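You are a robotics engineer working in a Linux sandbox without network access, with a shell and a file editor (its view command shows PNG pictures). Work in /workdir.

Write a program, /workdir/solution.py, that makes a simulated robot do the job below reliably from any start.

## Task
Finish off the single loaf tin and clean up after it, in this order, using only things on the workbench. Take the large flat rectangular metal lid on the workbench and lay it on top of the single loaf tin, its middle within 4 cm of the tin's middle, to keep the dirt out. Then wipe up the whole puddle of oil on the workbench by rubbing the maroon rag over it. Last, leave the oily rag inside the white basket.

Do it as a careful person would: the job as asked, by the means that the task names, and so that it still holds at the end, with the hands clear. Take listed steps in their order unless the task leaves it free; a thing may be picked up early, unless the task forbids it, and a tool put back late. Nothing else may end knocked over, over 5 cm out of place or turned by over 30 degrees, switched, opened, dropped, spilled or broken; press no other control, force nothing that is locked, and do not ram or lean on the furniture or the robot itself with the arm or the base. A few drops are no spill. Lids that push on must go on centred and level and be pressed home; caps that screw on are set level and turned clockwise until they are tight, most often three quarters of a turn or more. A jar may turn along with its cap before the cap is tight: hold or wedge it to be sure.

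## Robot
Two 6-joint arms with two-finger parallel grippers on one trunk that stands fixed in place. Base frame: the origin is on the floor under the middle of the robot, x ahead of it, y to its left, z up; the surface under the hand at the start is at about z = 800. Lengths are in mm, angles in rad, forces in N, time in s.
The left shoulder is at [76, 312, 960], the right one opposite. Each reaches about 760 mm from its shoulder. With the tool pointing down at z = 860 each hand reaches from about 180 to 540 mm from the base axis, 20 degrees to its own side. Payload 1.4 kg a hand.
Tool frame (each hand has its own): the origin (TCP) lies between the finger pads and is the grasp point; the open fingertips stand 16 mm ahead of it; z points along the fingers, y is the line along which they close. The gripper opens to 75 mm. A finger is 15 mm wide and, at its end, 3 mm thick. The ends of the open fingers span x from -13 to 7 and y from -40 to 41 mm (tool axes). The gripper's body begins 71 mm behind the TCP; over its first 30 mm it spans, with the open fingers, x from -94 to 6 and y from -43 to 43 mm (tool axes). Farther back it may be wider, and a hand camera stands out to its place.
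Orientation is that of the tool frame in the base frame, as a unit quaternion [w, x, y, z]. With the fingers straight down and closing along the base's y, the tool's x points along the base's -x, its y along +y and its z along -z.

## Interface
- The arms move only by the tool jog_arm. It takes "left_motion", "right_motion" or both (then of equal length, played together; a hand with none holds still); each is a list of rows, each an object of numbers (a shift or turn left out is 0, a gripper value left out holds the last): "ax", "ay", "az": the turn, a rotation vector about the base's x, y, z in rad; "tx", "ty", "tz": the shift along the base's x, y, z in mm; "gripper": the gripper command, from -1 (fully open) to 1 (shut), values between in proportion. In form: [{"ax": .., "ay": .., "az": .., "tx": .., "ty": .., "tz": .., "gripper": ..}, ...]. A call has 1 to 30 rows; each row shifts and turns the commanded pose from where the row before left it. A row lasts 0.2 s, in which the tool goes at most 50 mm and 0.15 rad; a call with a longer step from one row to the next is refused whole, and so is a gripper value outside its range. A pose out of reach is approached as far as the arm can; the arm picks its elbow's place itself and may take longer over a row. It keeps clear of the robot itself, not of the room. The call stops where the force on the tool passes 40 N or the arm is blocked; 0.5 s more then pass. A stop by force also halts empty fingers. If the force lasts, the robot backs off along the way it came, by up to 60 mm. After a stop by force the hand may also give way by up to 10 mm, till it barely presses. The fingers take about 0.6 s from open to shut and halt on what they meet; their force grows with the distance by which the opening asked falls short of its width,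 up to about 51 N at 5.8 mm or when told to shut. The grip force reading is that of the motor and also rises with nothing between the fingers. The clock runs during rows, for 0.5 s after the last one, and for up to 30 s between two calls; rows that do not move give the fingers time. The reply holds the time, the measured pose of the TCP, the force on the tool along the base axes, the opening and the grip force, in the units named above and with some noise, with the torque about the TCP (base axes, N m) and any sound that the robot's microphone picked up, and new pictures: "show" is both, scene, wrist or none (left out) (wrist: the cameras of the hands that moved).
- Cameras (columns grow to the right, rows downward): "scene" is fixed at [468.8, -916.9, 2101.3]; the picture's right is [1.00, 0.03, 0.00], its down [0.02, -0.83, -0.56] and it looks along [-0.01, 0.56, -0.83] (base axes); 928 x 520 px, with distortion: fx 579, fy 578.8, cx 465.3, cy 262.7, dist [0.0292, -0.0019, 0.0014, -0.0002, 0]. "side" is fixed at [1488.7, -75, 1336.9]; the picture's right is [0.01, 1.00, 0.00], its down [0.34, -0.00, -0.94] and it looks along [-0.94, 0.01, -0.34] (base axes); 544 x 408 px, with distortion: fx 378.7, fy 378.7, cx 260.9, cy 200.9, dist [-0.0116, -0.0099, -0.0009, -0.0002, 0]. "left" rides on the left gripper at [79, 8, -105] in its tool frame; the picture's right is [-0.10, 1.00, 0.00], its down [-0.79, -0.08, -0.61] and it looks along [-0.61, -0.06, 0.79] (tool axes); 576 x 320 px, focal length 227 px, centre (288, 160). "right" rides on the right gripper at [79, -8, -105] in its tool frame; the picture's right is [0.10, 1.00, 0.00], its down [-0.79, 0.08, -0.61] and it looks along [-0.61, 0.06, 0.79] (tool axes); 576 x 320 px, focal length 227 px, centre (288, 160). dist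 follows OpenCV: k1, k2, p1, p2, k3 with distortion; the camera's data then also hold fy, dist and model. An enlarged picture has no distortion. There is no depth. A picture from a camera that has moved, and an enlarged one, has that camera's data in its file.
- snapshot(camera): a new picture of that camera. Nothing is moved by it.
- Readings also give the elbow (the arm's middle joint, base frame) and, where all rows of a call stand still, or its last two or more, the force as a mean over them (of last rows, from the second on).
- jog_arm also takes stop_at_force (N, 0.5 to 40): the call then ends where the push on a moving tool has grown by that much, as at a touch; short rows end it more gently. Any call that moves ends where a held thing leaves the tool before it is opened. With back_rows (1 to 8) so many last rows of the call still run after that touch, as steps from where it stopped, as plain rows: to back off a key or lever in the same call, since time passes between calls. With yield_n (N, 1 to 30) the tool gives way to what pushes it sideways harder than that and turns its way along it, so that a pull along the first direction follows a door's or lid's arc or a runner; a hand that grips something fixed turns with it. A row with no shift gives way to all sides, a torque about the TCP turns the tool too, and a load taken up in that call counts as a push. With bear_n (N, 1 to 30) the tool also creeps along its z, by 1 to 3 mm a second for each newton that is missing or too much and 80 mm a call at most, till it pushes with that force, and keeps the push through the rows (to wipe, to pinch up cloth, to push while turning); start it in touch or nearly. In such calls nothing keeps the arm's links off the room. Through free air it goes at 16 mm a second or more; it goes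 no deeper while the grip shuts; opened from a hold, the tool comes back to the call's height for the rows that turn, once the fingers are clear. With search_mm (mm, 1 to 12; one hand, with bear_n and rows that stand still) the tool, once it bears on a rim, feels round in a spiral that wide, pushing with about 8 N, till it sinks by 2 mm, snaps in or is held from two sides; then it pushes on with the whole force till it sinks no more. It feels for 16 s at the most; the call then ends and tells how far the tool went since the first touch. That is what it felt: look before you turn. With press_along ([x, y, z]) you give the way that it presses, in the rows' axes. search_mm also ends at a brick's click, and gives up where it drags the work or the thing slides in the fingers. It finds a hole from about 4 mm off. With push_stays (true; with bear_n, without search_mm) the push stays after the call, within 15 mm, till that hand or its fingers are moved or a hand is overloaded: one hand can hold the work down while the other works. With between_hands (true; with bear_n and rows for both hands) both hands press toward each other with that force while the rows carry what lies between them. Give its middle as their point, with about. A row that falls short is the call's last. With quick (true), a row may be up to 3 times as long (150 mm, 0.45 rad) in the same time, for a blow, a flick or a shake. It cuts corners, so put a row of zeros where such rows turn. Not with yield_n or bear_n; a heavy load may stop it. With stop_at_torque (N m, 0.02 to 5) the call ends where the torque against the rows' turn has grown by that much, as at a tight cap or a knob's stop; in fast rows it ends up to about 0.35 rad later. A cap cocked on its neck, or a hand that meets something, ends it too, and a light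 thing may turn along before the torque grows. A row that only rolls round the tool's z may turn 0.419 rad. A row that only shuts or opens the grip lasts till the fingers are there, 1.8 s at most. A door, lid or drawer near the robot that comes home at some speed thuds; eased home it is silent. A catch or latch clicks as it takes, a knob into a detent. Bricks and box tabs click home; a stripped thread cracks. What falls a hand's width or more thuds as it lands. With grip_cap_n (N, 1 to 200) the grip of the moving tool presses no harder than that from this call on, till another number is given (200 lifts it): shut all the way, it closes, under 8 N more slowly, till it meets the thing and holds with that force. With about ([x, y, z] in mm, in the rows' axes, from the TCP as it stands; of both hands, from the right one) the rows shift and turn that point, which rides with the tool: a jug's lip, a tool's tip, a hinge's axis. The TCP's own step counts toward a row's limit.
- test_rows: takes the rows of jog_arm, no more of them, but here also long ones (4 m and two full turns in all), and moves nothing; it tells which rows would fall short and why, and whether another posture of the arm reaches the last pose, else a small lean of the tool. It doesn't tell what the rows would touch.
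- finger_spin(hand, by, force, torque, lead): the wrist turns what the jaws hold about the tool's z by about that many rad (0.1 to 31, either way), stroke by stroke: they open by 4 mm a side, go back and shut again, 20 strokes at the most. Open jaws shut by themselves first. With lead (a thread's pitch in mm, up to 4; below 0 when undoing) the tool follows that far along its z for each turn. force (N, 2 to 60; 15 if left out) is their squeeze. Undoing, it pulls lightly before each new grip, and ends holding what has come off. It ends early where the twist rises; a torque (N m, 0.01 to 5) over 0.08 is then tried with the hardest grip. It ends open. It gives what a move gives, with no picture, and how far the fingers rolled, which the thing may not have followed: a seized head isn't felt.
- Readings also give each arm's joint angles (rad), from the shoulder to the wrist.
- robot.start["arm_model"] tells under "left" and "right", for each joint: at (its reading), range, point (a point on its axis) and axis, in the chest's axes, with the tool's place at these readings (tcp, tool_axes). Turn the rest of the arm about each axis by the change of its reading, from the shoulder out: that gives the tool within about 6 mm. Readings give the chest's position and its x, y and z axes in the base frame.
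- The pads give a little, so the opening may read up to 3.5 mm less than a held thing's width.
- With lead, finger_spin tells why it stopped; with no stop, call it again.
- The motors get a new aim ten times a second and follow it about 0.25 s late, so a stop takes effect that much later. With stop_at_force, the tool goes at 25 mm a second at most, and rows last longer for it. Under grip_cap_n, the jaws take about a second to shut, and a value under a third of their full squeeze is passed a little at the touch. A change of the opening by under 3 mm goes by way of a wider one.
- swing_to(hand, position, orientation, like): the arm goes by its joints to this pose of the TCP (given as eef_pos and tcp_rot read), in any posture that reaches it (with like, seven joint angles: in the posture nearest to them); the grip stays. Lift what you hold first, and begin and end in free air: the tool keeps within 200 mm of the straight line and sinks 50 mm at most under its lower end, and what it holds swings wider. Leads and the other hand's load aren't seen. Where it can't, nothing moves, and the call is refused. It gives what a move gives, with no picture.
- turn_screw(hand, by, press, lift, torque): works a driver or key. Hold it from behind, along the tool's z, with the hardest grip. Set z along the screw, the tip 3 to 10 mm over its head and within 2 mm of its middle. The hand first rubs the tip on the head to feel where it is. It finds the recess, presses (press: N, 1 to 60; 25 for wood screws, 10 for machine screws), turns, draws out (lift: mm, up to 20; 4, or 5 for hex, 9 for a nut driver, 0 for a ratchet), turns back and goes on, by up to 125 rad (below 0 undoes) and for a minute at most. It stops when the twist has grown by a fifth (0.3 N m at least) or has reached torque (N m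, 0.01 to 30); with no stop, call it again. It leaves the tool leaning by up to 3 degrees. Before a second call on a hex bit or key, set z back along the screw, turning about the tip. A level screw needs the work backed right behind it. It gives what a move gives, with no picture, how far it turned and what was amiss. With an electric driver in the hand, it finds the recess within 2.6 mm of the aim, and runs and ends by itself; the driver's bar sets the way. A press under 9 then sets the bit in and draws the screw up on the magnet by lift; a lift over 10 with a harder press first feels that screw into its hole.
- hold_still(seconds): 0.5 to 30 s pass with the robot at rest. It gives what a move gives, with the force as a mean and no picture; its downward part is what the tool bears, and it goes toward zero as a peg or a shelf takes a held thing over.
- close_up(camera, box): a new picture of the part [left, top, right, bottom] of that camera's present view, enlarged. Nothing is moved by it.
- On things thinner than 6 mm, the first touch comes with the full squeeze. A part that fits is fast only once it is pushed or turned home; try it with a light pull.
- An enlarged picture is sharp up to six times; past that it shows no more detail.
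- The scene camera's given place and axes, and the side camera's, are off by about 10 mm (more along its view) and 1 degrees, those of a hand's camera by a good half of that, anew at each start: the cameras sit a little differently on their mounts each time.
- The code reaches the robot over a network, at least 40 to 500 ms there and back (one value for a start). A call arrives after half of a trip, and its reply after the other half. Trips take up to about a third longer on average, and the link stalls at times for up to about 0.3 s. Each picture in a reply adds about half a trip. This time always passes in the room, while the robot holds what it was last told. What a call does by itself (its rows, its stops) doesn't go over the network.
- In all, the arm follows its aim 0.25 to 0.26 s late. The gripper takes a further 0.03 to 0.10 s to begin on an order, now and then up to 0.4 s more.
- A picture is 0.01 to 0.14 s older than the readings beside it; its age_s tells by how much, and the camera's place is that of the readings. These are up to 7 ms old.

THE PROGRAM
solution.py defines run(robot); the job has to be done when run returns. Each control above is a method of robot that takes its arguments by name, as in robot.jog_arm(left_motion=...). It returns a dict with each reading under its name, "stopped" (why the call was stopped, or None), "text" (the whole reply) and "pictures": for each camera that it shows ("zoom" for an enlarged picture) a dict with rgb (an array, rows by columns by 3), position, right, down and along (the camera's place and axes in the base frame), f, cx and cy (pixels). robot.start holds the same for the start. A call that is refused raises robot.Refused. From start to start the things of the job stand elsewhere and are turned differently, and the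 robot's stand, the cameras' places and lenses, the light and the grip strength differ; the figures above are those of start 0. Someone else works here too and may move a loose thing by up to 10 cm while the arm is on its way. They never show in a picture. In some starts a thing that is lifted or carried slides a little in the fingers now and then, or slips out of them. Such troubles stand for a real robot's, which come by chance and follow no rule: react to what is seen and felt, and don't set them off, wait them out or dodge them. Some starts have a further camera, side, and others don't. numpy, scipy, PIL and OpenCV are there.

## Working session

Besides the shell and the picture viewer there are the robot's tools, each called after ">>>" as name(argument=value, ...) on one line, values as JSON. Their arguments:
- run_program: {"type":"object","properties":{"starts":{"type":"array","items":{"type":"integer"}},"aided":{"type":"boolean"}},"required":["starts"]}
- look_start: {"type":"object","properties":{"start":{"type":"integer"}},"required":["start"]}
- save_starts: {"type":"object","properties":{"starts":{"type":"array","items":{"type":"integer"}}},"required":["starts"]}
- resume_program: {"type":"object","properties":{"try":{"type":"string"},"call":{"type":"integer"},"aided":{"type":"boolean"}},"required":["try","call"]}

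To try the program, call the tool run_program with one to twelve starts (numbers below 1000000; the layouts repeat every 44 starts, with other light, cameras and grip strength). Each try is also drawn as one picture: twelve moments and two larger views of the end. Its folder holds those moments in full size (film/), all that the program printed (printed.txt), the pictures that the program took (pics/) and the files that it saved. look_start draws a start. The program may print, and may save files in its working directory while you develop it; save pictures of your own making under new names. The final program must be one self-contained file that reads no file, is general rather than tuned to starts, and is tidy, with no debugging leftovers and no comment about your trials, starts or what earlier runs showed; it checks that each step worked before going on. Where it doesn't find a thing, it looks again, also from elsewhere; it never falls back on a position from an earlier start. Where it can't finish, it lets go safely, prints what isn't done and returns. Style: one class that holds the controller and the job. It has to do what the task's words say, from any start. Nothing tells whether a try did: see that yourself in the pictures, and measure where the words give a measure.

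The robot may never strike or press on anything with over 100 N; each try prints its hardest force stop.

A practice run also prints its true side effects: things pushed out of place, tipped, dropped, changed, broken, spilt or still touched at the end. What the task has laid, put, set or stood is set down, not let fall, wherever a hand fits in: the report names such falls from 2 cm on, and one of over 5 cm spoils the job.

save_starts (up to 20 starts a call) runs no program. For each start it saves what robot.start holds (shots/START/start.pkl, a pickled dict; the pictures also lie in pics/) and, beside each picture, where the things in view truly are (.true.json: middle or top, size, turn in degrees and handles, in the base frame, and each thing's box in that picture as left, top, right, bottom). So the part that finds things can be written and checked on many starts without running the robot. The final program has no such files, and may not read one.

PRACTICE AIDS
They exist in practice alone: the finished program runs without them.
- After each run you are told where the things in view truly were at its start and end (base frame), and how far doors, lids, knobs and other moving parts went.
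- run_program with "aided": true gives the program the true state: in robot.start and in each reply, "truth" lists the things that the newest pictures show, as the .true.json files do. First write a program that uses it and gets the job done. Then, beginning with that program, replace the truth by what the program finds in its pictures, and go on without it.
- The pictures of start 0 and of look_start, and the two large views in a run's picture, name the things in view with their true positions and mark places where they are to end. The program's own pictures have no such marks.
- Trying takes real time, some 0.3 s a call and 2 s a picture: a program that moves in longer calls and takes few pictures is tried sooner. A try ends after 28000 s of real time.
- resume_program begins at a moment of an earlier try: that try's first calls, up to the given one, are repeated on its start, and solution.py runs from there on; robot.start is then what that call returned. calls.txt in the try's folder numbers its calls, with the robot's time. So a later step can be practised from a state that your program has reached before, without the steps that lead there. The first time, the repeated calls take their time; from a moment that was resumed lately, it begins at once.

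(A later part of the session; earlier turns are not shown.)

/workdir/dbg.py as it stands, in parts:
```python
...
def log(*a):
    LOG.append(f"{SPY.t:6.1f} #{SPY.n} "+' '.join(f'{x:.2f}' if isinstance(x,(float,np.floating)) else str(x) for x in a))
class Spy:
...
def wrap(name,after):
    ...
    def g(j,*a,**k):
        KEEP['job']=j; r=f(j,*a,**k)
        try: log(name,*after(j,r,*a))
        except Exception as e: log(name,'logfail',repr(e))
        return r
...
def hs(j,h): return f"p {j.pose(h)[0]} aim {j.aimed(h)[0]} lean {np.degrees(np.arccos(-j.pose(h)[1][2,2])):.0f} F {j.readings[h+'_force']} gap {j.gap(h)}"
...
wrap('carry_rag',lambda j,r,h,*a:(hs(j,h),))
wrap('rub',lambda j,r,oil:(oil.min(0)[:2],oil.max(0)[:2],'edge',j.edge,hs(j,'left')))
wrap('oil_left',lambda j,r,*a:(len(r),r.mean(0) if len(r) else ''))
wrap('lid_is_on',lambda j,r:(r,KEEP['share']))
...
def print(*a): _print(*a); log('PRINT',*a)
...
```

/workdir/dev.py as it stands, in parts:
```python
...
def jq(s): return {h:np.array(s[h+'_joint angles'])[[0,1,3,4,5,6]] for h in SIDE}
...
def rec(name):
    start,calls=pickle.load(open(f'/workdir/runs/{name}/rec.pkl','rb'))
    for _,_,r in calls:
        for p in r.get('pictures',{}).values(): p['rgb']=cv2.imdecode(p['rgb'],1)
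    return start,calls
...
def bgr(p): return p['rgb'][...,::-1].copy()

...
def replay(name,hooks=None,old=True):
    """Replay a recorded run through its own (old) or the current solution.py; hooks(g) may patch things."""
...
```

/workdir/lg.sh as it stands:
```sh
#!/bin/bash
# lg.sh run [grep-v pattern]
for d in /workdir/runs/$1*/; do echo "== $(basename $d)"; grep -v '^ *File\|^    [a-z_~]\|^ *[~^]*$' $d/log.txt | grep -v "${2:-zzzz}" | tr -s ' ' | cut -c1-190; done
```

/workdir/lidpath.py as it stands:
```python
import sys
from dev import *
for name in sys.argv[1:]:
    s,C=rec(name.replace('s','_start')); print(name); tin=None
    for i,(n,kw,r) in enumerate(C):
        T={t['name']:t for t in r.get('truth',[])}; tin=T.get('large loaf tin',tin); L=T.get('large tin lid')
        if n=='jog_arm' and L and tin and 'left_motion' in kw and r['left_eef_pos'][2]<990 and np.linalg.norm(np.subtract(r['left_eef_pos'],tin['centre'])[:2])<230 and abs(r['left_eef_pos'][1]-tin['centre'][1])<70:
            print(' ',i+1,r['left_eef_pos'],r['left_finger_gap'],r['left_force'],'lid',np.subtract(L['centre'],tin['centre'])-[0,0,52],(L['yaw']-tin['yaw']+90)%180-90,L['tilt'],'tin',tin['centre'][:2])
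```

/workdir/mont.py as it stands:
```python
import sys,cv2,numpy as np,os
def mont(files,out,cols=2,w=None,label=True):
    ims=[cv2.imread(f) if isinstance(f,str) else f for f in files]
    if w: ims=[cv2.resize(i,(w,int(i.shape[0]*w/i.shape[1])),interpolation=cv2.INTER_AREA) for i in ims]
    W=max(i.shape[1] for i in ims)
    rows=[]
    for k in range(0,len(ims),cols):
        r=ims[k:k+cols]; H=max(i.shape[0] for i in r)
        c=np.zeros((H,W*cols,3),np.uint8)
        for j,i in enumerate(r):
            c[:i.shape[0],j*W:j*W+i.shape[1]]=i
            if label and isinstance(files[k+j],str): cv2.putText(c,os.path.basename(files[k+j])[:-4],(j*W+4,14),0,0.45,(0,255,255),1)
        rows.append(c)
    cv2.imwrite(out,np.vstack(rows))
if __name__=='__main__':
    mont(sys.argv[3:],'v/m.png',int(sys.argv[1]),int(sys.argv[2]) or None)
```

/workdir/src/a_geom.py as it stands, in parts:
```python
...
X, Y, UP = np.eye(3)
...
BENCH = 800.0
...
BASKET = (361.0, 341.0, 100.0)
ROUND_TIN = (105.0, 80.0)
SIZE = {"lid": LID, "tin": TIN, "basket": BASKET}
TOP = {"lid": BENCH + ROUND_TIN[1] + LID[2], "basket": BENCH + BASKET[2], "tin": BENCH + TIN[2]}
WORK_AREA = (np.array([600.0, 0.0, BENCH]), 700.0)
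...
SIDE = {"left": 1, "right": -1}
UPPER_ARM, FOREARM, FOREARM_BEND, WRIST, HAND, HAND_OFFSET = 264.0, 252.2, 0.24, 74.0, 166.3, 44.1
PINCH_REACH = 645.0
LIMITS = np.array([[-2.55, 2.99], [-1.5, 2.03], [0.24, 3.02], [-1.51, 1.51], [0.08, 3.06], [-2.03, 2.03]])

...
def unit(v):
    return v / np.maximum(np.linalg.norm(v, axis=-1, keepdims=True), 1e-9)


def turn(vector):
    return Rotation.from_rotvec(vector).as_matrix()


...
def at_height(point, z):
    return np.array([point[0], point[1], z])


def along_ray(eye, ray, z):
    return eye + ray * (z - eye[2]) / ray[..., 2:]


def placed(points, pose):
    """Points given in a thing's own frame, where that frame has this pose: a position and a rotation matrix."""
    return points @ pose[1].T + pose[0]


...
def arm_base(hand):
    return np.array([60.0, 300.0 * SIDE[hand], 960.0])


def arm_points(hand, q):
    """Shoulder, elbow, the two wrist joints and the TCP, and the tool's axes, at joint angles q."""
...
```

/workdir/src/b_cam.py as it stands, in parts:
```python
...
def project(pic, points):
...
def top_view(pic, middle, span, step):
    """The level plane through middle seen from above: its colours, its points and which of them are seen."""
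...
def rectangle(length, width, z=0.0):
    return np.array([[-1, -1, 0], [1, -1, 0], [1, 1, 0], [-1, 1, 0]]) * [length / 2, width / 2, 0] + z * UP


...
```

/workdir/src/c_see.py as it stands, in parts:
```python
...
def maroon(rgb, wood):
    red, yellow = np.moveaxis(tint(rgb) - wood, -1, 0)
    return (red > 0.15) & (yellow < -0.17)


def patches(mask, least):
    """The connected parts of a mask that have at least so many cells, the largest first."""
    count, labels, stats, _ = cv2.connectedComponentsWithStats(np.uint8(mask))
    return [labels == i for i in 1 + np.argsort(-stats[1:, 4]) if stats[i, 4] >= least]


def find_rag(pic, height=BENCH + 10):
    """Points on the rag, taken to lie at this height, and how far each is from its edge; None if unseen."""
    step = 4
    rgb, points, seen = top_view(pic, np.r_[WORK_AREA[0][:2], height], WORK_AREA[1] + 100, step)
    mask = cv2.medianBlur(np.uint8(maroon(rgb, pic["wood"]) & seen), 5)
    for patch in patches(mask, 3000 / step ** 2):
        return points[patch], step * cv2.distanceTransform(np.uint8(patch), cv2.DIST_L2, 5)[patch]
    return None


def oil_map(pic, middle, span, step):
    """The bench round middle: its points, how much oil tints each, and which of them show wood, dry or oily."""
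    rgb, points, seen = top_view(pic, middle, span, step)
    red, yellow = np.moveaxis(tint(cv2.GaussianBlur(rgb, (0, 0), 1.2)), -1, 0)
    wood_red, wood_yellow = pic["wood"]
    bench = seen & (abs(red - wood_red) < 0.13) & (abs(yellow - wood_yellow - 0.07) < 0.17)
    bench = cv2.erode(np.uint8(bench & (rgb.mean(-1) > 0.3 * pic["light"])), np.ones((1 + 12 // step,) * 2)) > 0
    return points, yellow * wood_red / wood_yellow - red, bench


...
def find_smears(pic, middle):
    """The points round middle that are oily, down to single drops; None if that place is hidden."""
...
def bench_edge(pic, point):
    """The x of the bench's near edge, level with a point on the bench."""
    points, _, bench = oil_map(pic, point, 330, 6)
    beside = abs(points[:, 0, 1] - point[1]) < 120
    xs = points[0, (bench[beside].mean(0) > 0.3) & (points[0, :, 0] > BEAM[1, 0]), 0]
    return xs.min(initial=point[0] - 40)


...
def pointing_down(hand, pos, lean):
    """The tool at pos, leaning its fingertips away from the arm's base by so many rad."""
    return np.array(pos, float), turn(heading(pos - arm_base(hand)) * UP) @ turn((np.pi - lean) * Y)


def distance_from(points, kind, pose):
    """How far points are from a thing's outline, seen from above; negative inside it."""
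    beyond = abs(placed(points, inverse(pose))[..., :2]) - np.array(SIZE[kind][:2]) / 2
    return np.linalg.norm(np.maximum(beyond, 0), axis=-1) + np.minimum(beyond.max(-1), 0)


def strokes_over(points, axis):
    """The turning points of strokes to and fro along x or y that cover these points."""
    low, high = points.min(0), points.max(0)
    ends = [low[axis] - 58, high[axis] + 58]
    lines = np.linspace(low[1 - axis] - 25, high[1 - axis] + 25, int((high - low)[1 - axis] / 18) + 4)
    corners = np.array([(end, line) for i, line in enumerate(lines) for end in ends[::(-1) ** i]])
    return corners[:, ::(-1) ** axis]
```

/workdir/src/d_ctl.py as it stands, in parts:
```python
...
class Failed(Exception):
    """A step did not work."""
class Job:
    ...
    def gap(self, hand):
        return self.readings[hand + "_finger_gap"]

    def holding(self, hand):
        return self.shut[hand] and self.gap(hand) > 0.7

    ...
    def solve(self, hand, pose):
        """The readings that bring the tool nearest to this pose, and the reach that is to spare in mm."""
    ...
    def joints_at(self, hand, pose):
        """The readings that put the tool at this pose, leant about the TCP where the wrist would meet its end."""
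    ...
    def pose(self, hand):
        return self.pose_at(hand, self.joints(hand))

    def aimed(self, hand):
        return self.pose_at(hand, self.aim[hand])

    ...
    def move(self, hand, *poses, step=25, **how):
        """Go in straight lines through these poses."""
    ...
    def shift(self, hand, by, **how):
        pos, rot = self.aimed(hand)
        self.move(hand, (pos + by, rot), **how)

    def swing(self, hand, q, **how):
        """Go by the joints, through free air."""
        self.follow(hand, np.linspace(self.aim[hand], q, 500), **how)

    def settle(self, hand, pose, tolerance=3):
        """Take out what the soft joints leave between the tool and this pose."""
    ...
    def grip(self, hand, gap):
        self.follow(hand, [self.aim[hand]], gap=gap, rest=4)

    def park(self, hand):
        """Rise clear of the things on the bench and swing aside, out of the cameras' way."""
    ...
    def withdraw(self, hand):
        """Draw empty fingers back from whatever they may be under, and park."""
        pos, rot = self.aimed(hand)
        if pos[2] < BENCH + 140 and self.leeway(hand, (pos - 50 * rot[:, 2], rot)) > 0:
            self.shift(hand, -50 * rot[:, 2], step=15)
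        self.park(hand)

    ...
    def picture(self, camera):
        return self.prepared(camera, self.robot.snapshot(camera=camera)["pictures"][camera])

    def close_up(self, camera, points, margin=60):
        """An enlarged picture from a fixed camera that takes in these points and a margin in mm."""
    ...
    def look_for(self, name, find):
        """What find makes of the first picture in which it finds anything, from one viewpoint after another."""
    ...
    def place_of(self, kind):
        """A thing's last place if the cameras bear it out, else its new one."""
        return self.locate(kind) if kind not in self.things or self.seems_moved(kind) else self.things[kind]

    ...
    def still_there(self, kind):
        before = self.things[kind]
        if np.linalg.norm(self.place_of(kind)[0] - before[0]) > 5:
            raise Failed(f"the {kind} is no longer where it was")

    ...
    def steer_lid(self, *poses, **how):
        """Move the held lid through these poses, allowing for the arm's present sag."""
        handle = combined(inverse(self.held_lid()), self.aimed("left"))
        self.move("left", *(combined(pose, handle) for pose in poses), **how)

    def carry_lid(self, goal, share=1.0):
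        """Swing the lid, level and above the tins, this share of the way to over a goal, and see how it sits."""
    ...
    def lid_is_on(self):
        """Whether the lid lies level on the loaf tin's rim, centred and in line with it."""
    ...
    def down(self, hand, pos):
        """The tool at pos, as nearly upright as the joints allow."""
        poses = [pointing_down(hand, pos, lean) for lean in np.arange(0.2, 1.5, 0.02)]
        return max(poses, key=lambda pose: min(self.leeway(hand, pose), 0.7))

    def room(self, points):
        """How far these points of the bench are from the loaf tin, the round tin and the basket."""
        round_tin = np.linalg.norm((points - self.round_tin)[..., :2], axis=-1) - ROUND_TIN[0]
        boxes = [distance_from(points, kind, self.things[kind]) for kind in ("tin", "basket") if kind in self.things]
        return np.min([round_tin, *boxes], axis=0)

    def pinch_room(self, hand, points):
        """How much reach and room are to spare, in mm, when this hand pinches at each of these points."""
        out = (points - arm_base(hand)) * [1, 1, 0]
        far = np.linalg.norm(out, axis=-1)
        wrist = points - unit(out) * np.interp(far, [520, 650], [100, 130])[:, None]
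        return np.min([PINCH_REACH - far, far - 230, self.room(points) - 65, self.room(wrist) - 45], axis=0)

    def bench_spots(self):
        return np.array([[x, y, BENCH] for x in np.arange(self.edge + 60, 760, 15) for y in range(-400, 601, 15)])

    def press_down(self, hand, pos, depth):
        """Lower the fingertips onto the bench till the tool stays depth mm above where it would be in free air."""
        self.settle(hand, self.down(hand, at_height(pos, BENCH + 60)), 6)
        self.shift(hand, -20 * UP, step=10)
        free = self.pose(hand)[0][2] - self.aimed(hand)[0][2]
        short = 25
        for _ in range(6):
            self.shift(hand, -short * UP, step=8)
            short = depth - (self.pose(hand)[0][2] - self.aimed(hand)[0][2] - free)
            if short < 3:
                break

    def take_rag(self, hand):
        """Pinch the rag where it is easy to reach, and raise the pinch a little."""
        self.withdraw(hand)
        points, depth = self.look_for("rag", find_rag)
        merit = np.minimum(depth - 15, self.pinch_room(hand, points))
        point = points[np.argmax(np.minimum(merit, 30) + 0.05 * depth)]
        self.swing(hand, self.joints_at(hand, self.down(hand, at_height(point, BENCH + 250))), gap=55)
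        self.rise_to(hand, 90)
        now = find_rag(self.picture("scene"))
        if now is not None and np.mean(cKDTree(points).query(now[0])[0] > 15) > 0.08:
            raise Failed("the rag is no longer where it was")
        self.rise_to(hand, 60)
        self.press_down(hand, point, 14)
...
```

```bash
cd /workdir && python3 - <<'E'
p='src/d_ctl.py'; s=open(p).read()
a=s.index('    def room(self, points):')
s=s[:a]+'''    def room(self, points):
        """How far these points are from the tins' and the basket's walls; ample if they are above them."""
        round_tin = np.linalg.norm((points - self.round_tin)[..., :2], axis=-1) - ROUND_TIN[0]
        tin, basket = (distance_from(points, kind, self.things[kind]) for kind in ("tin", "basket"))
        return np.where(points[..., 2] > TOP["tin"], 200, np.min([round_tin, tin, abs(basket + 12) - 12], axis=0))

    def pinch_room(self, hand, points, reach=PINCH_REACH):
        """How much reach and room are to spare, in mm, when this hand pinches at each of these points."""
        out = (points - arm_base(hand)) * [1, 1, 0]
        far = np.linalg.norm(out, axis=-1)
        wrist = points - unit(out) * np.interp(far, [520, 650], [100, 130])[:, None]
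        return np.min([reach - far, far - 230, self.room(points) - 65, self.room(wrist) - 45], axis=0)

    def bench_spots(self):
        return np.array([[x, y, BENCH] for x in np.arange(self.edge + 60, 760, 15) for y in range(-400, 601, 15)])

    def see_rag(self):
        return self.look_for("rag", lambda pic: find_rag(pic, self.things["lid"]))

    def rag_pinch(self, hand, rag, reach=PINCH_REACH):
        """The best point of the rag for this hand, and the margin that it leaves in mm."""
        points, depth = rag
        margin = np.minimum(depth - 15, self.pinch_room(hand, points, reach))
        best = np.argmax(np.minimum(margin, 30) + 0.05 * depth)
        return points[best], margin[best]

    def go_to_height(self, hand, z):
        here = self.aimed(hand)[0]
        self.move(hand, *(self.down(hand, pos) for pos in np.linspace(here, at_height(here, z), 5)), step=22)

    def press_down(self, hand, above, depth):
        """From a pose 60 mm above a surface, press on it till it holds the soft arm back by depth mm."""
        self.move(hand, above)
        self.settle(hand, above, 6)
        self.shift(hand, -20 * UP, step=10)
        free = self.pose(hand)[0][2] - self.aimed(hand)[0][2]
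        short = 25
        for _ in range(6):
            self.shift(hand, -short * UP, step=8)
            short = depth - (self.pose(hand)[0][2] - self.aimed(hand)[0][2] - free)
            if short < 3:
                return
        raise Failed(f"the {hand} hand feels nothing under it")

    def draw_rag_in(self, hand, point):
        """Press one fingertip on a rag that lies too far away to pinch, and pull it nearer."""
        pos, rot = pointing_down(hand, point + 60 * UP, 1.0)
        poses = [(pos - 39 * rot[:, 0], rot @ turn(roll * UP)) for roll in (np.pi / 2, -np.pi / 2)]
        above = max(poses, key=lambda pose: self.room(at_height(placed(HAND_CAMERA, pose), BENCH)))
        self.swing(hand, self.joints_at(hand, (above[0] + 120 * UP, above[1])), gap=75)
        self.press_down(hand, above, 14)
        self.shift(hand, -130 * unit(at_height(rot[:, 2], 0)), step=12)
        self.shift(hand, 150 * UP)
        self.park(hand)

    def take_rag(self, hand):
        """Pinch the rag where it is easy to reach, and raise the pinch a little."""
        rag = self.see_rag()
        (point, margin), (far_point, far_margin) = self.rag_pinch(hand, rag), self.rag_pinch(hand, rag, TOUCH_REACH)
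        if margin < min(-5, far_margin):
            self.draw_rag_in(hand, far_point)
            rag = self.see_rag()
            point, margin = self.rag_pinch(hand, rag)
        if margin < -25:
            raise Failed("there is no room to pinch the rag")
        self.swing(hand, self.joints_at(hand, self.down(hand, at_height(point, BENCH + 250))), gap=55)
        self.go_to_height(hand, point[2] + 120)
        now = find_rag(self.picture("scene"), self.things["lid"])
        if now is not None and np.mean(cKDTree(rag[0]).query(now[0])[0] > 15) > 0.08:
            raise Failed("the rag is no longer where it was")
        self.press_down(hand, self.down(hand, point + 60 * UP), 14)
        self.grip(hand, 0)
        self.go_to_height(hand, point[2] + 70)
        if not self.holding(hand):
            raise Failed("the pinch missed the rag")

    def carry_rag(self, hand, point, height):
        """Lift the rag to this height over the bench and take it over a point."""
        here = self.aimed(hand)[0]
        top, end = at_height(here, BENCH + height), at_height(point, BENCH + height)
        way = np.r_[np.linspace(here, top, 5)[1:], np.linspace(top, end, 5)[1:]]
        self.move(hand, *(self.down(hand, pos) for pos in way), step=28, rest=2)
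        if not self.holding(hand):
            raise Failed("the rag is not in the hand")

    def lay_rag(self, hand, height):
        """Lower the rag till the pinch is this high over the bench, let go, and take the hand away."""
        self.go_to_height(hand, BENCH + height)
        self.grip(hand, 60)
        self.go_to_height(hand, BENCH + 190)
        self.park(hand)

    def rub(self, hand, oil):
        """Rub the rag over these points of the bench, first along x and then along y."""
        middle = (oil.min(0) + oil.max(0)) / 2
        self.carry_rag(hand, middle, 250)
        self.go_to_height(hand, BENCH + 80)
        self.press_down(hand, self.down(hand, middle + 60 * UP), 12)
        z = self.aimed(hand)[0][2]
        corners = np.r_[strokes_over(oil, 0), strokes_over(oil, 1), [middle[:2]]]
        self.move(hand, *(self.down(hand, at_height(corner, z)) for corner in corners), step=20)

    def oil_left(self, hand):
        """Hold the rag where it does not hide the wiped place, and return the points that are still oily."""
        middle, eye = self.puddle.mean(0), self.fixed["scene"]["position"]

        def out_of_sight(spot):
            points, _ = arm_points(hand, self.solve(hand, self.down(hand, spot + 270 * UP))[0])
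            chain = np.vstack([points, spot])
            off = np.linalg.norm(np.cross(np.linspace(chain[:-1], chain[1:], 6) - middle, unit(eye - middle)), axis=-1)
            return min(off.min(), 200) - 0.1 * np.linalg.norm(spot - middle)

        spots = self.bench_spots()[::7]
        spots = spots[(spots[:, 0] > self.edge + 110) & (self.pinch_room(hand, spots) > 0)]
        while len(spots):
            spot = max(spots, key=out_of_sight)
            self.carry_rag(hand, spot, 270)
            smears = self.see_oil()
            if smears is not None:
                return smears
            spots = spots[np.linalg.norm(spots - spot, axis=-1) > 150]
        raise Failed("the wiped place is hidden")

    def see_oil(self):
        middle = self.puddle.mean(0)
        return find_smears(self.close_up("scene", middle + rectangle(180, 180), 10), middle)

    def rag_hand(self):
        """The hand that holds the rag. If neither does, both are taken out of the way."""
        for hand in SIDE:
            if self.holding(hand):
                return hand
        for hand in SIDE:
            self.withdraw(hand)
        return None

    def wipe_oil(self):
        hand = self.rag_hand()
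        if self.puddle is None:
            self.puddle = self.look_for("puddle", find_puddle)
            self.edge = bench_edge(self.picture("scene"), self.puddle.mean(0))
        if hand is None:
            self.place_of("basket")
            rag = self.see_rag()
            hand = max(SIDE, key=lambda hand: min(
                self.rag_pinch(hand, rag)[1], self.pinch_room(hand, self.puddle, PINCH_REACH - 50).min(), 0))
            self.take_rag(hand)
        oil = self.puddle
        for _ in range(4):
            self.rub(hand, oil)
            oil = self.oil_left(hand)
            if len(oil) == 0:
                return
        if len(oil) > WOOD_MARK:
            raise Failed("there is still oil on the bench")

    def put_rag_between_hands(self, hand):
        """Lay the rag on the bench where either hand reaches it."""
        spots = self.bench_spots()
        margin = np.min([self.pinch_room(each, spots) for each in SIDE] + [spots[:, 0] - self.edge - 80], axis=0)
        self.carry_rag(hand, spots[np.argmax(margin)], 270)
        self.lay_rag(hand, 35)

    def rag_is_in(self):
        return np.percentile(distance_from(self.see_rag()[0], "basket", self.place_of("basket")), 99) < 0

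    def stow_rag(self):
        if self.rag_hand() is None:
            if self.rag_is_in():
                return
            rag = self.see_rag()
            self.take_rag(max(("right", "left"), key=lambda hand: min(self.rag_pinch(hand, rag)[1], 0)))
        if self.holding("left"):
            self.put_rag_between_hands("left")
            self.take_rag("right")
        self.carry_rag("right", self.place_of("basket")[0], 440)
        self.still_there("basket")
        self.lay_rag("right", 60)
        if not self.rag_is_in():
            raise Failed("the rag is not inside the basket")

    # ------------------------------------------------------------ the whole job

    def look_over(self):
        """With the hands clear, see that the earlier steps still hold."""
        if not self.lid_is_on():
            raise Failed("the lid no longer lies on the tin")
        smears = self.see_oil()
        if smears is not None and len(smears) > WOOD_MARK:
            raise Failed("there is oil on the bench again")

    def let_go(self):
        """Set down what is held, the lid where it came from and the rag on the bench, and clear the hands."""
        for hand in SIDE:
            if self.holding(hand) and self.puddle is not None:
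                self.put_rag_between_hands(hand)
            elif self.holding(hand):
                pos, rot = self.lid_source
                self.carry_lid(self.lid_source)
                self.steer_lid((pos + 3 * UP, rot), step=8)
                self.grip(hand, 50)
                self.shift(hand, -58 * rot[:, 0], step=15)
            self.withdraw(hand)

    def attempt(self, step, tries):
        for _ in range(tries):
            try:
                step()
                return True
            except (Failed, self.robot.Refused) as trouble:
                print(f"{step.__name__}: {trouble}")
        return False

    def work(self):
        steps = [("finding the things", self.survey, 2), ("laying the lid on the loaf tin", self.cover_tin, 6),
                 ("wiping up the oil", self.wipe_oil, 5), ("leaving the rag in the basket", self.stow_rag, 6),
                 ("seeing that everything still holds", self.look_over, 2)]
        for done, (_, step, tries) in enumerate(steps):
            if not self.attempt(step, tries):
                self.attempt(self.let_go, 3)
                print("Not done:", "; ".join(name for name, _, _ in steps[done:]))
                return
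        print("Done: the lid is on the loaf tin, the oil is wiped up, and the rag is in the basket.")


def run(robot):
    Job(robot).work()
'''
open(p,'w').write(s)
p='src/c_see.py'; s=open(p).read()
a=s.index('def find_rag('); b=s.index('def oil_map(')
s=s[:a]+'''def find_rag(pic, lid):
    """The points of the bench, or of the lid, that the rag covers, and how far each is from its edge; or None."""
    step, eye = 4, pic["position"]
    rgb, points, seen = top_view(pic, WORK_AREA[0] + RAG_HEIGHT * UP, WORK_AREA[1] + 100, step)
    mask = cv2.medianBlur(np.uint8(maroon(rgb, pic["wood"]) & seen), 5)
    for patch in patches(mask, 3000 / step ** 2):
        raised = along_ray(eye, points[patch] - eye, lid[0][2] + RAG_HEIGHT)
        on_lid = distance_from(raised, "lid", lid) < 0
        depth = step * cv2.distanceTransform(np.uint8(patch), cv2.DIST_L2, 5)[patch]
        return np.where(on_lid[:, None], raised, points[patch]) - RAG_HEIGHT * UP, depth
    return None


'''+s[b:]
open(p,'w').write(s)
p='src/a_geom.py'; s=open(p).read()
s=s.replace("PINCH_REACH = 645.0\n","HAND_CAMERA = np.array([79.0, 0.0, -105.0])\nPINCH_REACH, TOUCH_REACH = 645.0, 735.0\n")
s=s.replace("ROUND_TIN = (105.0, 80.0)\n","ROUND_TIN = (105.0, 80.0)  # radius and height of the tin that the lid starts on\nRAG_HEIGHT = 10.0\nWOOD_MARK = 60  # mm^2: an oil-coloured speck up to this size that no rubbing removes is a mark in the wood\n")
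open(p,'w').write(s)
p='dbg.py'; s=open(p).read()
s=s.replace("wrap('rub',lambda j,r,oil:(oil.min(0)[:2],oil.max(0)[:2],'edge',j.edge,hs(j,'left')))","wrap('rub',lambda j,r,h,oil:(h,oil.min(0)[:2],oil.max(0)[:2],'edge',j.edge,hs(j,h)))")
s=s.replace("wrap('oil_left',lambda j,r,*a:(len(r),r.mean(0) if len(r) else ''))","wrap('see_oil',lambda j,r,*a:('hidden',) if r is None else (len(r),r.mean(0) if len(r) else ''))\nwrap('seems_moved',lambda j,r,k:(k,r))\nwrap('rag_pinch',lambda j,r,h,*a:(h,r[0],r[1]))")
open(p,'w').write(s)
E
./mk.sh; cat > sm.sh <<'E'
#!/bin/bash
# short summary of a run: anything unusual
for d in /workdir/runs/$1_*/; do echo "== $(basename $d): $(grep -c see_held $d/log.txt) looks; oil $(grep see_oil $d/log.txt | awk '{print $4}' | tr '\n' ' ') $(grep 'PRINT\|MOVED\|!!\|moved .* True\|Error' $d/log.txt | grep -v 'PRINT Done' | tr -s ' ' | cut -c1-150 | head -${2:-6})"; done
E
chmod +x sm.sh
```

```text
(no output)
```

>>> run_program(starts=[12,26,28,31,5,27], aided=true)

```text
start 12: the program ran to its end; ended at 283 s after 146 calls; force stops 0; side effects: none; picture: runs/019_start12/film.png
truly, at the start (base frame, mm): large tin lid middle [700.0, 316.0, 885.0], turned 0.0 degrees; large loaf tin middle [560.0, -170.0, 855.0], turned -90.0 degrees; maroon rag middle [763.0, 50.0, 808.0], its own corners [[639.0, 147.0, 800.0], [656.0, -78.0, 803.0], [868.0, 2.0, 800.0], [874.0, 164.0, 802.0]], 77% lying open; white basket middle [480.0, -425.0, 850.0], turned -90.0 degrees; 21 cm round tin middle [700.0, 320.0, 840.0], turned -90.0 degrees
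truly, at the end (base frame, mm): large tin lid middle [553.0, -169.0, 907.0], turned -90.0 degrees; large loaf tin middle [560.0, -170.0, 855.0], turned -90.0 degrees; maroon rag middle [483.0, -426.0, 825.0], its own corners [[499.0, -385.0, 804.0], [469.0, -393.0, 817.0], [443.0, -406.0, 805.0], [501.0, -453.0, 824.0]], 20% lying open; white basket middle [480.0, -425.0, 850.0], turned -90.0 degrees
truly, parts that move: spray bottle trigger turns from 0 (shut) to 20 (open) degrees: -0 at the start, -0 to -0 on the way, -0 at the end
Done: the lid is on the loaf tin, the oil is wiped up, and the rag is in the basket.

start 26: the program ran to its end; ended at 230 s after 134 calls; force stops 0; side effects: none; picture: runs/019_start26/film.png
truly, at the start (base frame, mm): large tin lid middle [650.0, 416.0, 885.0], turned 0.0 degrees; large loaf tin middle [625.0, -63.0, 855.0], turned 93.0 degrees; maroon rag middle [713.0, 150.0, 808.0], its own corners [[589.0, 247.0, 800.0], [606.0, 22.0, 803.0], [818.0, 102.0, 800.0], [824.0, 264.0, 802.0]], 77% lying open; white basket middle [579.0, -367.0, 850.0], turned 90.0 degrees; 21 cm round tin middle [650.0, 420.0, 840.0], turned -90.0 degrees
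truly, at the end (base frame, mm): large tin lid middle [618.0, -62.0, 907.0], turned -87.0 degrees; large loaf tin middle [625.0, -63.0, 855.0], turned 93.0 degrees; maroon rag middle [568.0, -356.0, 830.0], its own corners [[574.0, -275.0, 804.0], [557.0, -316.0, 808.0], [524.0, -321.0, 804.0], [564.0, -365.0, 831.0]], 21% lying open; white basket middle [579.0, -367.0, 850.0], turned 90.0 degrees
truly, parts that move: spray bottle trigger turns from 0 (shut) to 20 (open) degrees: -0 at the start, -0 to -0 on the way, -0 at the end; kitchen scale tare button slides from 0 (shut) to 2 (open) mm: -0 at the start, -0 to -0 on the way, -0 at the end
Done: the lid is on the loaf tin, the oil is wiped up, and the rag is in the basket.

start 28: the program ran to its end; ended at 238 s after 131 calls; force stops 0; side effects: none; picture: runs/019_start28/film.png
truly, at the start (base frame, mm): large tin lid middle [600.0, 316.0, 885.0], turned 0.0 degrees; large loaf tin middle [462.0, -170.0, 855.0], turned -90.0 degrees; maroon rag middle [663.0, 50.0, 808.0], its own corners [[539.0, 147.0, 800.0], [556.0, -78.0, 803.0], [768.0, 2.0, 800.0], [774.0, 164.0, 802.0]], 77% lying open; white basket middle [474.0, -426.0, 850.0], turned 4.0 degrees; 21 cm round tin middle [600.0, 320.0, 840.0], turned -90.0 degrees
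truly, at the end (base frame, mm): large tin lid middle [456.0, -170.0, 907.0], turned -90.0 degrees; large loaf tin middle [463.0, -172.0, 855.0], turned -90.0 degrees; maroon rag middle [477.0, -420.0, 829.0], its own corners [[457.0, -382.0, 804.0], [425.0, -398.0, 804.0], [405.0, -444.0, 804.0], [514.0, -476.0, 804.0]], 20% lying open; white basket middle [474.0, -426.0, 850.0], turned 4.0 degrees
truly, parts that move: spray bottle trigger turns from 0 (shut) to 20 (open) degrees: -0 at the start, -0 to -0 on the way, -0 at the end; kitchen scale tare button slides from 0 (shut) to 2 (open) mm: -0 at the start, -0 to -0 on the way, -0 at the end
Done: the lid is on the loaf tin, the oil is wiped up, and the rag is in the basket.

start 31: the program ran to its end; ended at 202 s after 139 calls; force stops 0; side effects: none; picture: runs/019_start31/film.png
truly, at the start (base frame, mm): large tin lid middle [650.0, 166.0, 885.0], turned 0.0 degrees; large loaf tin middle [489.0, -320.0, 855.0], turned -90.0 degrees; maroon rag middle [713.0, -100.0, 808.0], its own corners [[589.0, -3.0, 800.0], [606.0, -228.0, 803.0], [818.0, -148.0, 800.0], [824.0, 14.0, 802.0]], 77% lying open; white basket middle [409.0, -575.0, 850.0], turned -90.0 degrees; 21 cm round tin middle [650.0, 170.0, 840.0], turned -90.0 degrees
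truly, at the end (base frame, mm): large tin lid middle [479.0, -309.0, 911.0], turned -87.0 degrees; large loaf tin middle [484.0, -315.0, 855.0], turned -88.0 degrees; maroon rag middle [408.0, -569.0, 830.0], its own corners [[309.0, -557.0, 819.0], [403.0, -510.0, 849.0], [391.0, -539.0, 814.0], [433.0, -563.0, 815.0]], 19% lying open; white basket middle [409.0, -575.0, 850.0], turned -90.0 degrees; striped drying cloth middle [450.0, 751.0, 801.0], its own corners [[330.0, 883.0, 801.0], [316.0, 635.0, 803.0], [570.0, 621.0, 801.0], [581.0, 870.0, 803.0]], 97% lying open
truly, parts that move: spray bottle trigger turns from 0 (shut) to 20 (open) degrees: -0 at the start, -0 to -0 on the way, -0 at the end
Done: the lid is on the loaf tin, the oil is wiped up, and the rag is in the basket.

start 5: the program ran to its end; ended at 274 s after 149 calls; force stops 0; side effects: none; picture: runs/019_start5/film.png
truly, at the start (base frame, mm): large tin lid middle [700.0, 366.0, 885.0], turned 0.0 degrees; large loaf tin middle [766.0, -120.0, 855.0], turned -90.0 degrees; maroon rag middle [763.0, 100.0, 808.0], its own corners [[639.0, 197.0, 800.0], [656.0, -28.0, 803.0], [868.0, 52.0, 800.0], [874.0, 214.0, 802.0]], 77% lying open; white basket middle [661.0, -405.0, 850.0], turned -85.0 degrees; 21 cm round tin middle [700.0, 370.0, 840.0], turned -90.0 degrees
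truly, at the end (base frame, mm): large tin lid middle [759.0, -119.0, 907.0], turned -90.0 degrees; large loaf tin middle [766.0, -120.0, 855.0], turned -90.0 degrees; maroon rag middle [654.0, -393.0, 826.0], its own corners [[623.0, -333.0, 804.0], [601.0, -384.0, 829.0], [672.0, -418.0, 804.0], [713.0, -349.0, 825.0]], 18% lying open; white basket middle [661.0, -405.0, 850.0], turned -85.0 degrees
truly, parts that move: spray bottle trigger turns from 0 (shut) to 20 (open) degrees: -0 at the start, -0 to -0 on the way, -0 at the end; kitchen scale tare button slides from 0 (shut) to 2 (open) mm: -0 at the start, -0 to -0 on the way, -0 at the end
cover_tin: the lid does not lie on the tin
Done: the lid is on the loaf tin, the oil is wiped up, and the rag is in the basket.

start 27: the program ran to its end; ended at 236 s after 155 calls; force stops 0; side effects: none; picture: runs/019_start27/film.png
truly, at the start (base frame, mm): large tin lid middle [650.0, 316.0, 885.0], turned 0.0 degrees; large loaf tin middle [693.0, -160.0, 855.0], turned 93.0 degrees; maroon rag middle [713.0, 50.0, 808.0], its own corners [[589.0, 147.0, 800.0], [606.0, -78.0, 803.0], [818.0, 2.0, 800.0], [824.0, 164.0, 802.0]], 77% lying open; white basket middle [659.0, -440.0, 850.0], turned -89.0 degrees; 21 cm round tin middle [650.0, 320.0, 840.0], turned -90.0 degrees
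truly, at the end (base frame, mm): large tin lid middle [686.0, -159.0, 907.0], turned -87.0 degrees; large loaf tin middle [693.0, -160.0, 855.0], turned 93.0 degrees; maroon rag middle [670.0, -437.0, 825.0], its own corners [[691.0, -357.0, 831.0], [714.0, -445.0, 808.0], [674.0, -449.0, 804.0], [721.0, -424.0, 819.0]], 20% lying open; white basket middle [659.0, -440.0, 850.0], turned -89.0 degrees
truly, parts that move: kitchen scale tare button slides from 0 (shut) to 2 (open) mm: -0 at the start, -0 to -0 on the way, -0 at the end
cover_tin: the pinch missed the lid
Done: the lid is on the loaf tin, the oil is wiped up, and the rag is in the basket.
```

```bash
cd /workdir && ./sm.sh 018
```

```text
== 018_*:  looks; oil  grep: /workdir/runs/018_*//log.txt: No such file or directory
grep: /workdir/runs/018_*//log.txt: No such file or directory
grep: /workdir/runs/018_*//log.txt: No such file or directory
```

```bash
cd /workdir && ./sm.sh 019; ./lg.sh 019_start27 'true_cam\|seems' | sed -n 2,12p;  ./lg.sh 019_start5 'true_cam\|seems' | sed -n 7,18p; ./lg.sh 019_start31 'true_cam\|seems\|carry_rag' | sed -n 2,24p; python3 lidpath.py 019s31;  ./lg.sh 019_start12 'true_cam\|seems\|carry_rag\|see_held' | sed -n 5,18p
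```

```text
== 019_start12: 7 looks; oil 1034 0 0  
== 019_start26: 7 looks; oil 0 0  
== 019_start27: 7 looks; oil 0 0   25.9 #28 MOVED large tin lid [650.0, 316.0, 885.0] -> [653.0, 341.0, 885.0] yaw 0.00 -1.00 tilt 0
 32.3 #33 PRINT cover_tin: the pinch missed the lid
== 019_start28: 7 looks; oil 0 0  
== 019_start31: 9 looks; oil 0 0   55.9 #63 MOVED large tin lid [493.0, -311.0, 923.0] -> [479.0, -309.0, 911.0] yaw -87.00 -87.00 tilt 4
== 019_start5: 7 looks; oil 261 0 0   80.3 #67 PRINT cover_tin: the lid does not lie on the tin
 9.5 #18 locate lid [650.3 314.4 890. ] [89.8 0. 0. ] err [ 0.3 -1.6 0. ] [100 10]
 20.9 #23 true_arm [ 1.9 -1.7 2.6 -8.4 4.8 3.9] [-15.6 3.1 -1.6] [100] [-9.6 0.9 13. ]
 25.9 #28 MOVED large tin lid [650.0, 316.0, 885.0] -> [653.0, 341.0, 885.0] yaw 0.00 -1.00 tilt 0
 32.3 #33 PRINT cover_tin: the pinch missed the lid
 41.0 #40 locate lid [650.5 336. 890. ] [86.8 0. 0. ] err [ 0.5 -1. 0. ] [ 56 100]
 41.0 #42 lid_is_on False [100 100 11 91]
 49.1 #47 true_arm [ 1.4 -1.2 1.1 -4.6 4.3 5.3] [-9.3 0.6 -0.6] [84] [-9.6 0.9 13. ]
 60.2 #57 see_held_lid [-31.7 332.6 35.5] [ 4.7 666.6 33.5] roll -0.29 tcp [-146.2 1.1 -2.2] [100 100 72 83] err [ 0.4 -1.7 0.5]
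 63.7 #60 see_held_lid [-99.1 158.5 62.9] [116.2 416.4 63.6] roll 1.32 tcp [-138.7 5.6 -3.4] [100 100 64 100] err [ 0.5 -2.2 0.3]
 68.1 #64 see_held_lid [-176.1 -8.5 65.3] [159.8 -8.7 58. ] roll 0.30 tcp [-131.7 15.6 -3.4] [100 100 40 100] err [ 0.7 -0.8 0.6]
 70.7 #68 see_held_lid [-162.6 -1.1 34.7] [173.3 -4.1 27.8] roll 0.33 tcp [-130.3 15.9 -3.5] [ 96 100 26 100] err [-0.2 -1. 1.2]
 52.9 #45 see_held_lid [-157.5 -1.1 31.2] [178.4 -1.1 23.5] roll 0.46 tcp [-145. -2.5 2.7] [100 91 0 75] err [-3.9 -0.7 0.3]
 55.1 #48 see_held_lid [-157.4 -0.4 32.5] [178.6 -0.4 29.2] roll -0.18 tcp [-145.2 -3.2 2. ] [100 86 10 83] err [-3.7 0. 0.9]
 57.9 #51 see_held_lid [-157. 2.2 24.7] [178.3 0.7 3. ] roll -0.27 tcp [-144.8 -4.6 1. ] [100 75 11 46] err [-3.7 0.9 1.9]
 61.6 #54 see_held_lid [-157.3 1.7 24.3] [178. -2.3 3. ] roll -0.19 tcp [-146. -6.1 1. ] [100 62 10 53] err [-4. 1.2 1.7]
 80.3 #65 locate lid [ 785.1 -146.1 890. ] [-0.9 0. 0. ] err [ 26.1 -27.1 -22. ] [ 50 100]
 80.3 #67 lid_is_on False [91 26 0 52]
 80.3 #67 PRINT cover_tin: the lid does not lie on the tin
 80.3 #71 locate lid [ 785.1 -146.1 890. ] [-0.9 0. 0. ] err [ 26.1 -27.1 -22. ] [ 50 100]
 80.3 #73 lid_is_on True [100 88 0 47]
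 80.3 #77 rag_pinch left [672. 168. 800.] 16.96
 80.3 #77 rag_pinch right [664. -8. 800.] -25.88
 80.3 #78 rag_pinch left [672. 164. 800.] 17.00
 9.9 #18 locate lid [650.1 166.2 890. ] [90.1 0. 0. ] err [0.1 0.2 0. ] [100]
 19.2 #23 true_arm [-0.2 0.6 -0.7 2.6 1.1 -0.8] [ 3.7 -3.9 0.5] [100] [ 5.1 2.7 -3.4]
 29.6 #34 see_held_lid [161.7 317.3 27.8] [161.6 653.3 29.2] roll 2.32 tcp [-146.9 -0.1 -1.4] [100 87 90] err [ 0.2 -0.9 1.5]
 33.1 #37 see_held_lid [ 3.8 165.1 60.4] [200.4 437.5 62.6] roll 0.47 tcp [-152.2 -0.7 0.6] [100 95 75 57] err [-1.2 0.1 0.5]
 37.0 #41 see_held_lid [-168.1 4.1 75.1] [167.8 4.1 63.9] roll -1.43 tcp [-150.3 -0.5 -0.7] [100 91 91 80] err [-1.4 -0.1 0.5]
 39.3 #46 see_held_lid [-167.3 -3.4 30.3] [168.6 -8.7 22.4] roll 1.10 tcp [-146.5 1.3 -1.3] [100 83 75 100] err [-1.6 -0.3 0.3]
 40.5 #49 see_held_lid [-158.1 -0.4 28.3] [177.9 -1.2 23.1] roll 0.15 tcp [-146.8 1.3 -0.9] [100 79 83 100] err [-1.4 -0. 0.7]
 42.0 #52 see_held_lid [-156.3 -0.2 29.4] [179. 0.1 8.2] roll -1.22 tcp [-146.3 1.6 -0.9] [100 95 75 100] err [-0.9 -0.2 0.8]
 44.7 #55 see_held_lid [-155.3 -0.2 29.6] [179.9 -0.5 6. ] roll -1.34 tcp [-148.6 0.4 -1.7] [100 96 75 100] err [-1. -0.6 0.8]
 48.0 #58 see_held_lid [-154. 0.1 29.6] [181.1 -1.1 6.2] roll -1.23 tcp [-149.5 0. -2.2] [100 96 75 100] err [-0.7 0.3 0.9]
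 52.7 #61 see_held_lid [-154.5 0.4 29.6] [180.7 0.3 7. ] roll -1.25 tcp [-150.2 -0.3 -2.2] [100 96 75 100] err [-1.1 0.1 1.3]
 55.9 #63 MOVED large tin lid [493.0, -311.0, 923.0] -> [479.0, -309.0, 911.0] yaw -87.00 -87.00 tilt 4
 70.6 #73 locate lid [ 478. -310.9 914. ] [3.2 0. 0. ] err [-1. -1.9 -2. ] [ 50 100]
 70.6 #75 lid_is_on True [100 97 75 100]
 70.6 #79 rag_pinch left [612. -28. 800.] 2.90
 70.6 #79 rag_pinch right [ 644. -116. 800.] 29.00
 70.6 #80 rag_pinch left [612. -28. 800.] 2.90
 70.6 #80 rag_pinch left [660. -68. 800.] 31.14
 85.1 #88 press_down p [617.7 -31.4 816.4] aim [610.6 -25.9 798.6] lean 43 F [0.4, 0.1, 4.3] gap 55.4
 89.0 #90 take_rag p [610.5 -27.3 860.9] aim [610.6 -25.9 870. ] lean 41 F [10.9, -6.3, -2.1] gap 2.0 rag [702.0, -90.0, 812.0] top 855.0
 98.2 #95 press_down p [468. -49.9 825.4] aim [464. -49. 815.] lean 17 F [0.1, 0.0, 4.2] gap 2.0
 139.8 #102 rub left [431. -88.] [497. -10.] edge 298.71 p [470.1 -46.9 822.5] aim [464. -49. 815.] lean 15 F [-7.3, 7.2, 0.8] gap 2.0
 146.8 #104 see_oil 0 
019s31
  44 [333.5, -320.1, 950.4] 2.0 [-1.4, 4.6, 1.2] lid [ 2. -6. 24.] -1.0 2 tin [489.0, -320.0]
  47 [342.8, -316.4, 948.4] 2.0 [-2.4, 7.0, 1.8] lid [11. -1. 23.] 0.0 1 tin [489.0, -320.0]
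  50 [344.4, -316.3, 948.3] 2.0 [-2.4, 3.6, 0.7] lid [12.  0. 16.] 0.0 4 tin [489.0, -320.0]
  53 [343.7, -317.2, 948.0] 2.0 [-1.1, 5.3, 1.8] lid [13.  0. 15.] 0.0 4 tin [489.0, -320.0]
  56 [343.7, -317.5, 947.8] 2.0 [0.7, -0.5, 0.9] lid [13.  0. 15.] 0.0 4 tin [490.0, -321.0]
  59 [342.6, -317.4, 947.2] 2.0 [2.3, -2.3, 1.2] lid [13.  1. 15.] 0.0 4 tin [490.0, -321.0]
  62 [333.9, -314.6, 947.7] 2.0 [4.8, -6.6, 1.6] lid [11.  5. 20.] 1.0 3 tin [485.0, -314.0]
  63 [330.6, -314.7, 956.1] 17.6 [4.1, -6.4, -1.6] lid [ 8.  4. 16.] 1.0 6 tin [485.0, -315.0]
  66 [255.0, -319.6, 971.1] 0.0 [0.5, -3.7, -2.7] lid [-5.  6.  4.] 1.0 4 tin [484.0, -315.0]
 74.8 #66 lid_is_on True [100 88 0 50]
 74.8 #70 rag_pinch left [668. 124. 800.] 11.36
 74.8 #70 rag_pinch right [660. -24. 800.] -15.44
 74.8 #71 rag_pinch left [668. 124. 800.] 11.36
 74.8 #71 rag_pinch left [728. 76. 800.] 30.44
 94.7 #80 press_down p [677.1 121.2 816.8] aim [668.7 123.2 796.1] lean 41 F [3.2, -0.2, 3.2] gap 54.7
 99.3 #82 take_rag p [664.7 125. 854.3] aim [668.7 123.2 870. ] lean 38 F [0.0, 0.6, -2.4] gap 2.2 rag [752.0, 63.0, 812.0] top 856.0
 111.0 #88 press_down p [519.7 96.9 820. ] aim [516.5 98. 806.7] lean 13 F [3.2, -2.0, 4.0] gap 2.2
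 152.8 #94 rub left [482. 59.] [551. 137.] edge 339.94 p [532.2 106.7 817.5] aim [516.5 98. 806.7] lean 14 F [9.1, -1.4, 3.6] gap 2.2
 161.8 #97 see_oil 1034 [509.1 123.6 800. ]
 176.1 #104 press_down p [513.1 120.2 823.3] aim [509.4 121. 804.4] lean 13 F [-1.7, 1.4, 6.3] gap 2.2
 205.1 #109 rub left [484.9 103. ] [533.9 139. ] edge 339.94 p [528.3 105. 820.3] aim [509.4 121. 804.4] lean 17 F [6.3, -4.7, 3.6] gap 2.2
 214.2 #112 see_oil 0 
 233.9 #119 rag_pinch right [500. 48. 800.] 21.79
```

```bash
cd /workdir && cat > calls.py <<'E'
import sys
from dev import *
s,C=rec(sys.argv[1].replace('s','_start')); h=sys.argv[4] if len(sys.argv)>4 else 'left'
for i in range(int(sys.argv[2])-1,int(sys.argv[3])):
    n,kw,r=C[i]; T={t['name']:t for t in r.get('truth',[])}.get('large tin lid',{})
    if n=='jog_arm': print(i+1,round(r['t'],1),len(list(kw.values())[0]),r[h+'_eef_pos'],np.degrees(jq(r)[h]).round(),r[h+'_finger_gap'],r[h+'_force'],T.get('centre'),T.get('tilt'))
    else: print(i+1,n,kw['camera'])
E
python3 calls.py 019s27 21 34; ls runs/019_start27/film
```

```text
21 20.9 23 [568.1, 171.3, 1013.8] [ 33.  41.  97. -48. 158. -90.] 3.6 [-3.7, 3.2, 1.7] [650.0, 316.0, 885.0] 0
22 close_up scene
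23 snapshot left
24 23.3 6 [681.1, 113.9, 938.5] [ 32.  77.  43. -21. 154. -94.] 50.5 [-2.0, 0.8, 0.5] [650.0, 316.0, 885.0] 0
25 close_up scene
26 25.0 3 [683.2, 114.8, 882.1] [ 32.  86.  37. -26. 154. -94.] 50.5 [-3.9, 1.9, 2.4] [650.0, 316.0, 885.0] 0
27 25.9 1 [683.3, 116.4, 874.1] [ 32.  88.  36. -27. 154. -94.] 50.5 [-0.3, 0.2, 4.1] [650.0, 316.0, 885.0] 0
28 close_up scene
29 27.6 4 [679.9, 171.1, 860.8] [ 27.  79.  58. -40. 149. -94.] 50.3 [4.8, -4.2, -3.2] [653.0, 341.0, 885.0] 0
30 28.5 1 [682.5, 178.1, 860.7] [ 26.  78.  58. -36. 149. -94.] 50.5 [-0.7, -0.4, -2.9] [656.0, 344.0, 890.0] 5
31 29.3 1 [684.6, 176.0, 870.5] [ 26.  78.  58. -37. 149. -94.] 50.5 [7.7, -4.4, -6.0] [657.0, 344.0, 892.0] 7
32 30.2 1 [684.5, 175.2, 873.4] [ 26.  77.  58. -37. 149. -94.] 50.5 [4.7, -1.7, -3.7] [657.0, 344.0, 893.0] 8
33 32.3 5 [684.7, 174.9, 875.9] [ 26.  77.  58. -37. 149. -94.] 0.0 [4.6, -1.7, -2.6] [657.0, 345.0, 887.0] 2
34 33.7 4 [646.7, 142.7, 877.9] [ 31.  73.  67. -43. 153. -94.] 0.0 [5.4, -3.4, -2.6] [650.0, 337.0, 885.0] 0
00_0s.png
01_14s.png
02_41s.png
03_55s.png
04_80s.png
05_95s.png
06_98s.png
07_111s.png
08_149s.png
09_187s.png
10_229s.png
11_236s.png
```

```bash
cd /workdir && cat > x.py <<'E'
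from dev import *
import io,contextlib
out=[]
def hooks(g):
    J=g['Job']; pr=J.prepared
    def p2(j,c,p):
        r=pr(j,c,p); out.append((g['SPY'].n,r,j.pose('left'),j.gap('left'))); 
        if g['SPY'].n>57: raise SystemExit
        return r
    J.prepared=p2
with contextlib.redirect_stdout(io.StringIO()): replay('019s27',hooks)
ims=[]
for n,p,t,gap in out:
    if n in (23,25,28,47,52,53,56,57):
        im=bgr(p)
        for px in project(p,placed(np.array([[0,s*(gap/2+1.5),16] for s in(-1,1)]),t)): cv2.circle(im,px.astype(int).tolist(),3,(0,255,0))
        im=cv2.resize(im,None,fx=500/im.shape[1],fy=500/im.shape[1],interpolation=cv2.INTER_AREA); cv2.putText(im,str(n),(3,13),0,.5,(0,255,255)); ims.append(im); print(n,t[0],t[1][:,2]*100)
mont(ims,'v/m.png',3)
E
python3 x.py
```

```text
23 [ 568.3  171.8 1014.5] [81.7 57.7 -0.2]
25 [646.2 107.2 952. ] [81.7 57.6 -0.8]
28 [649.2 108.9 887.1] [81.5 57.9  0.2]
47 [ 560.9  197.  1015.6] [75.8 65.3  0.2]
56 [643.8 190.4 943.2] [75.4 65.7 -0.8]
57 [643.8 190.4 943.2] [75.4 65.7 -0.8]
```

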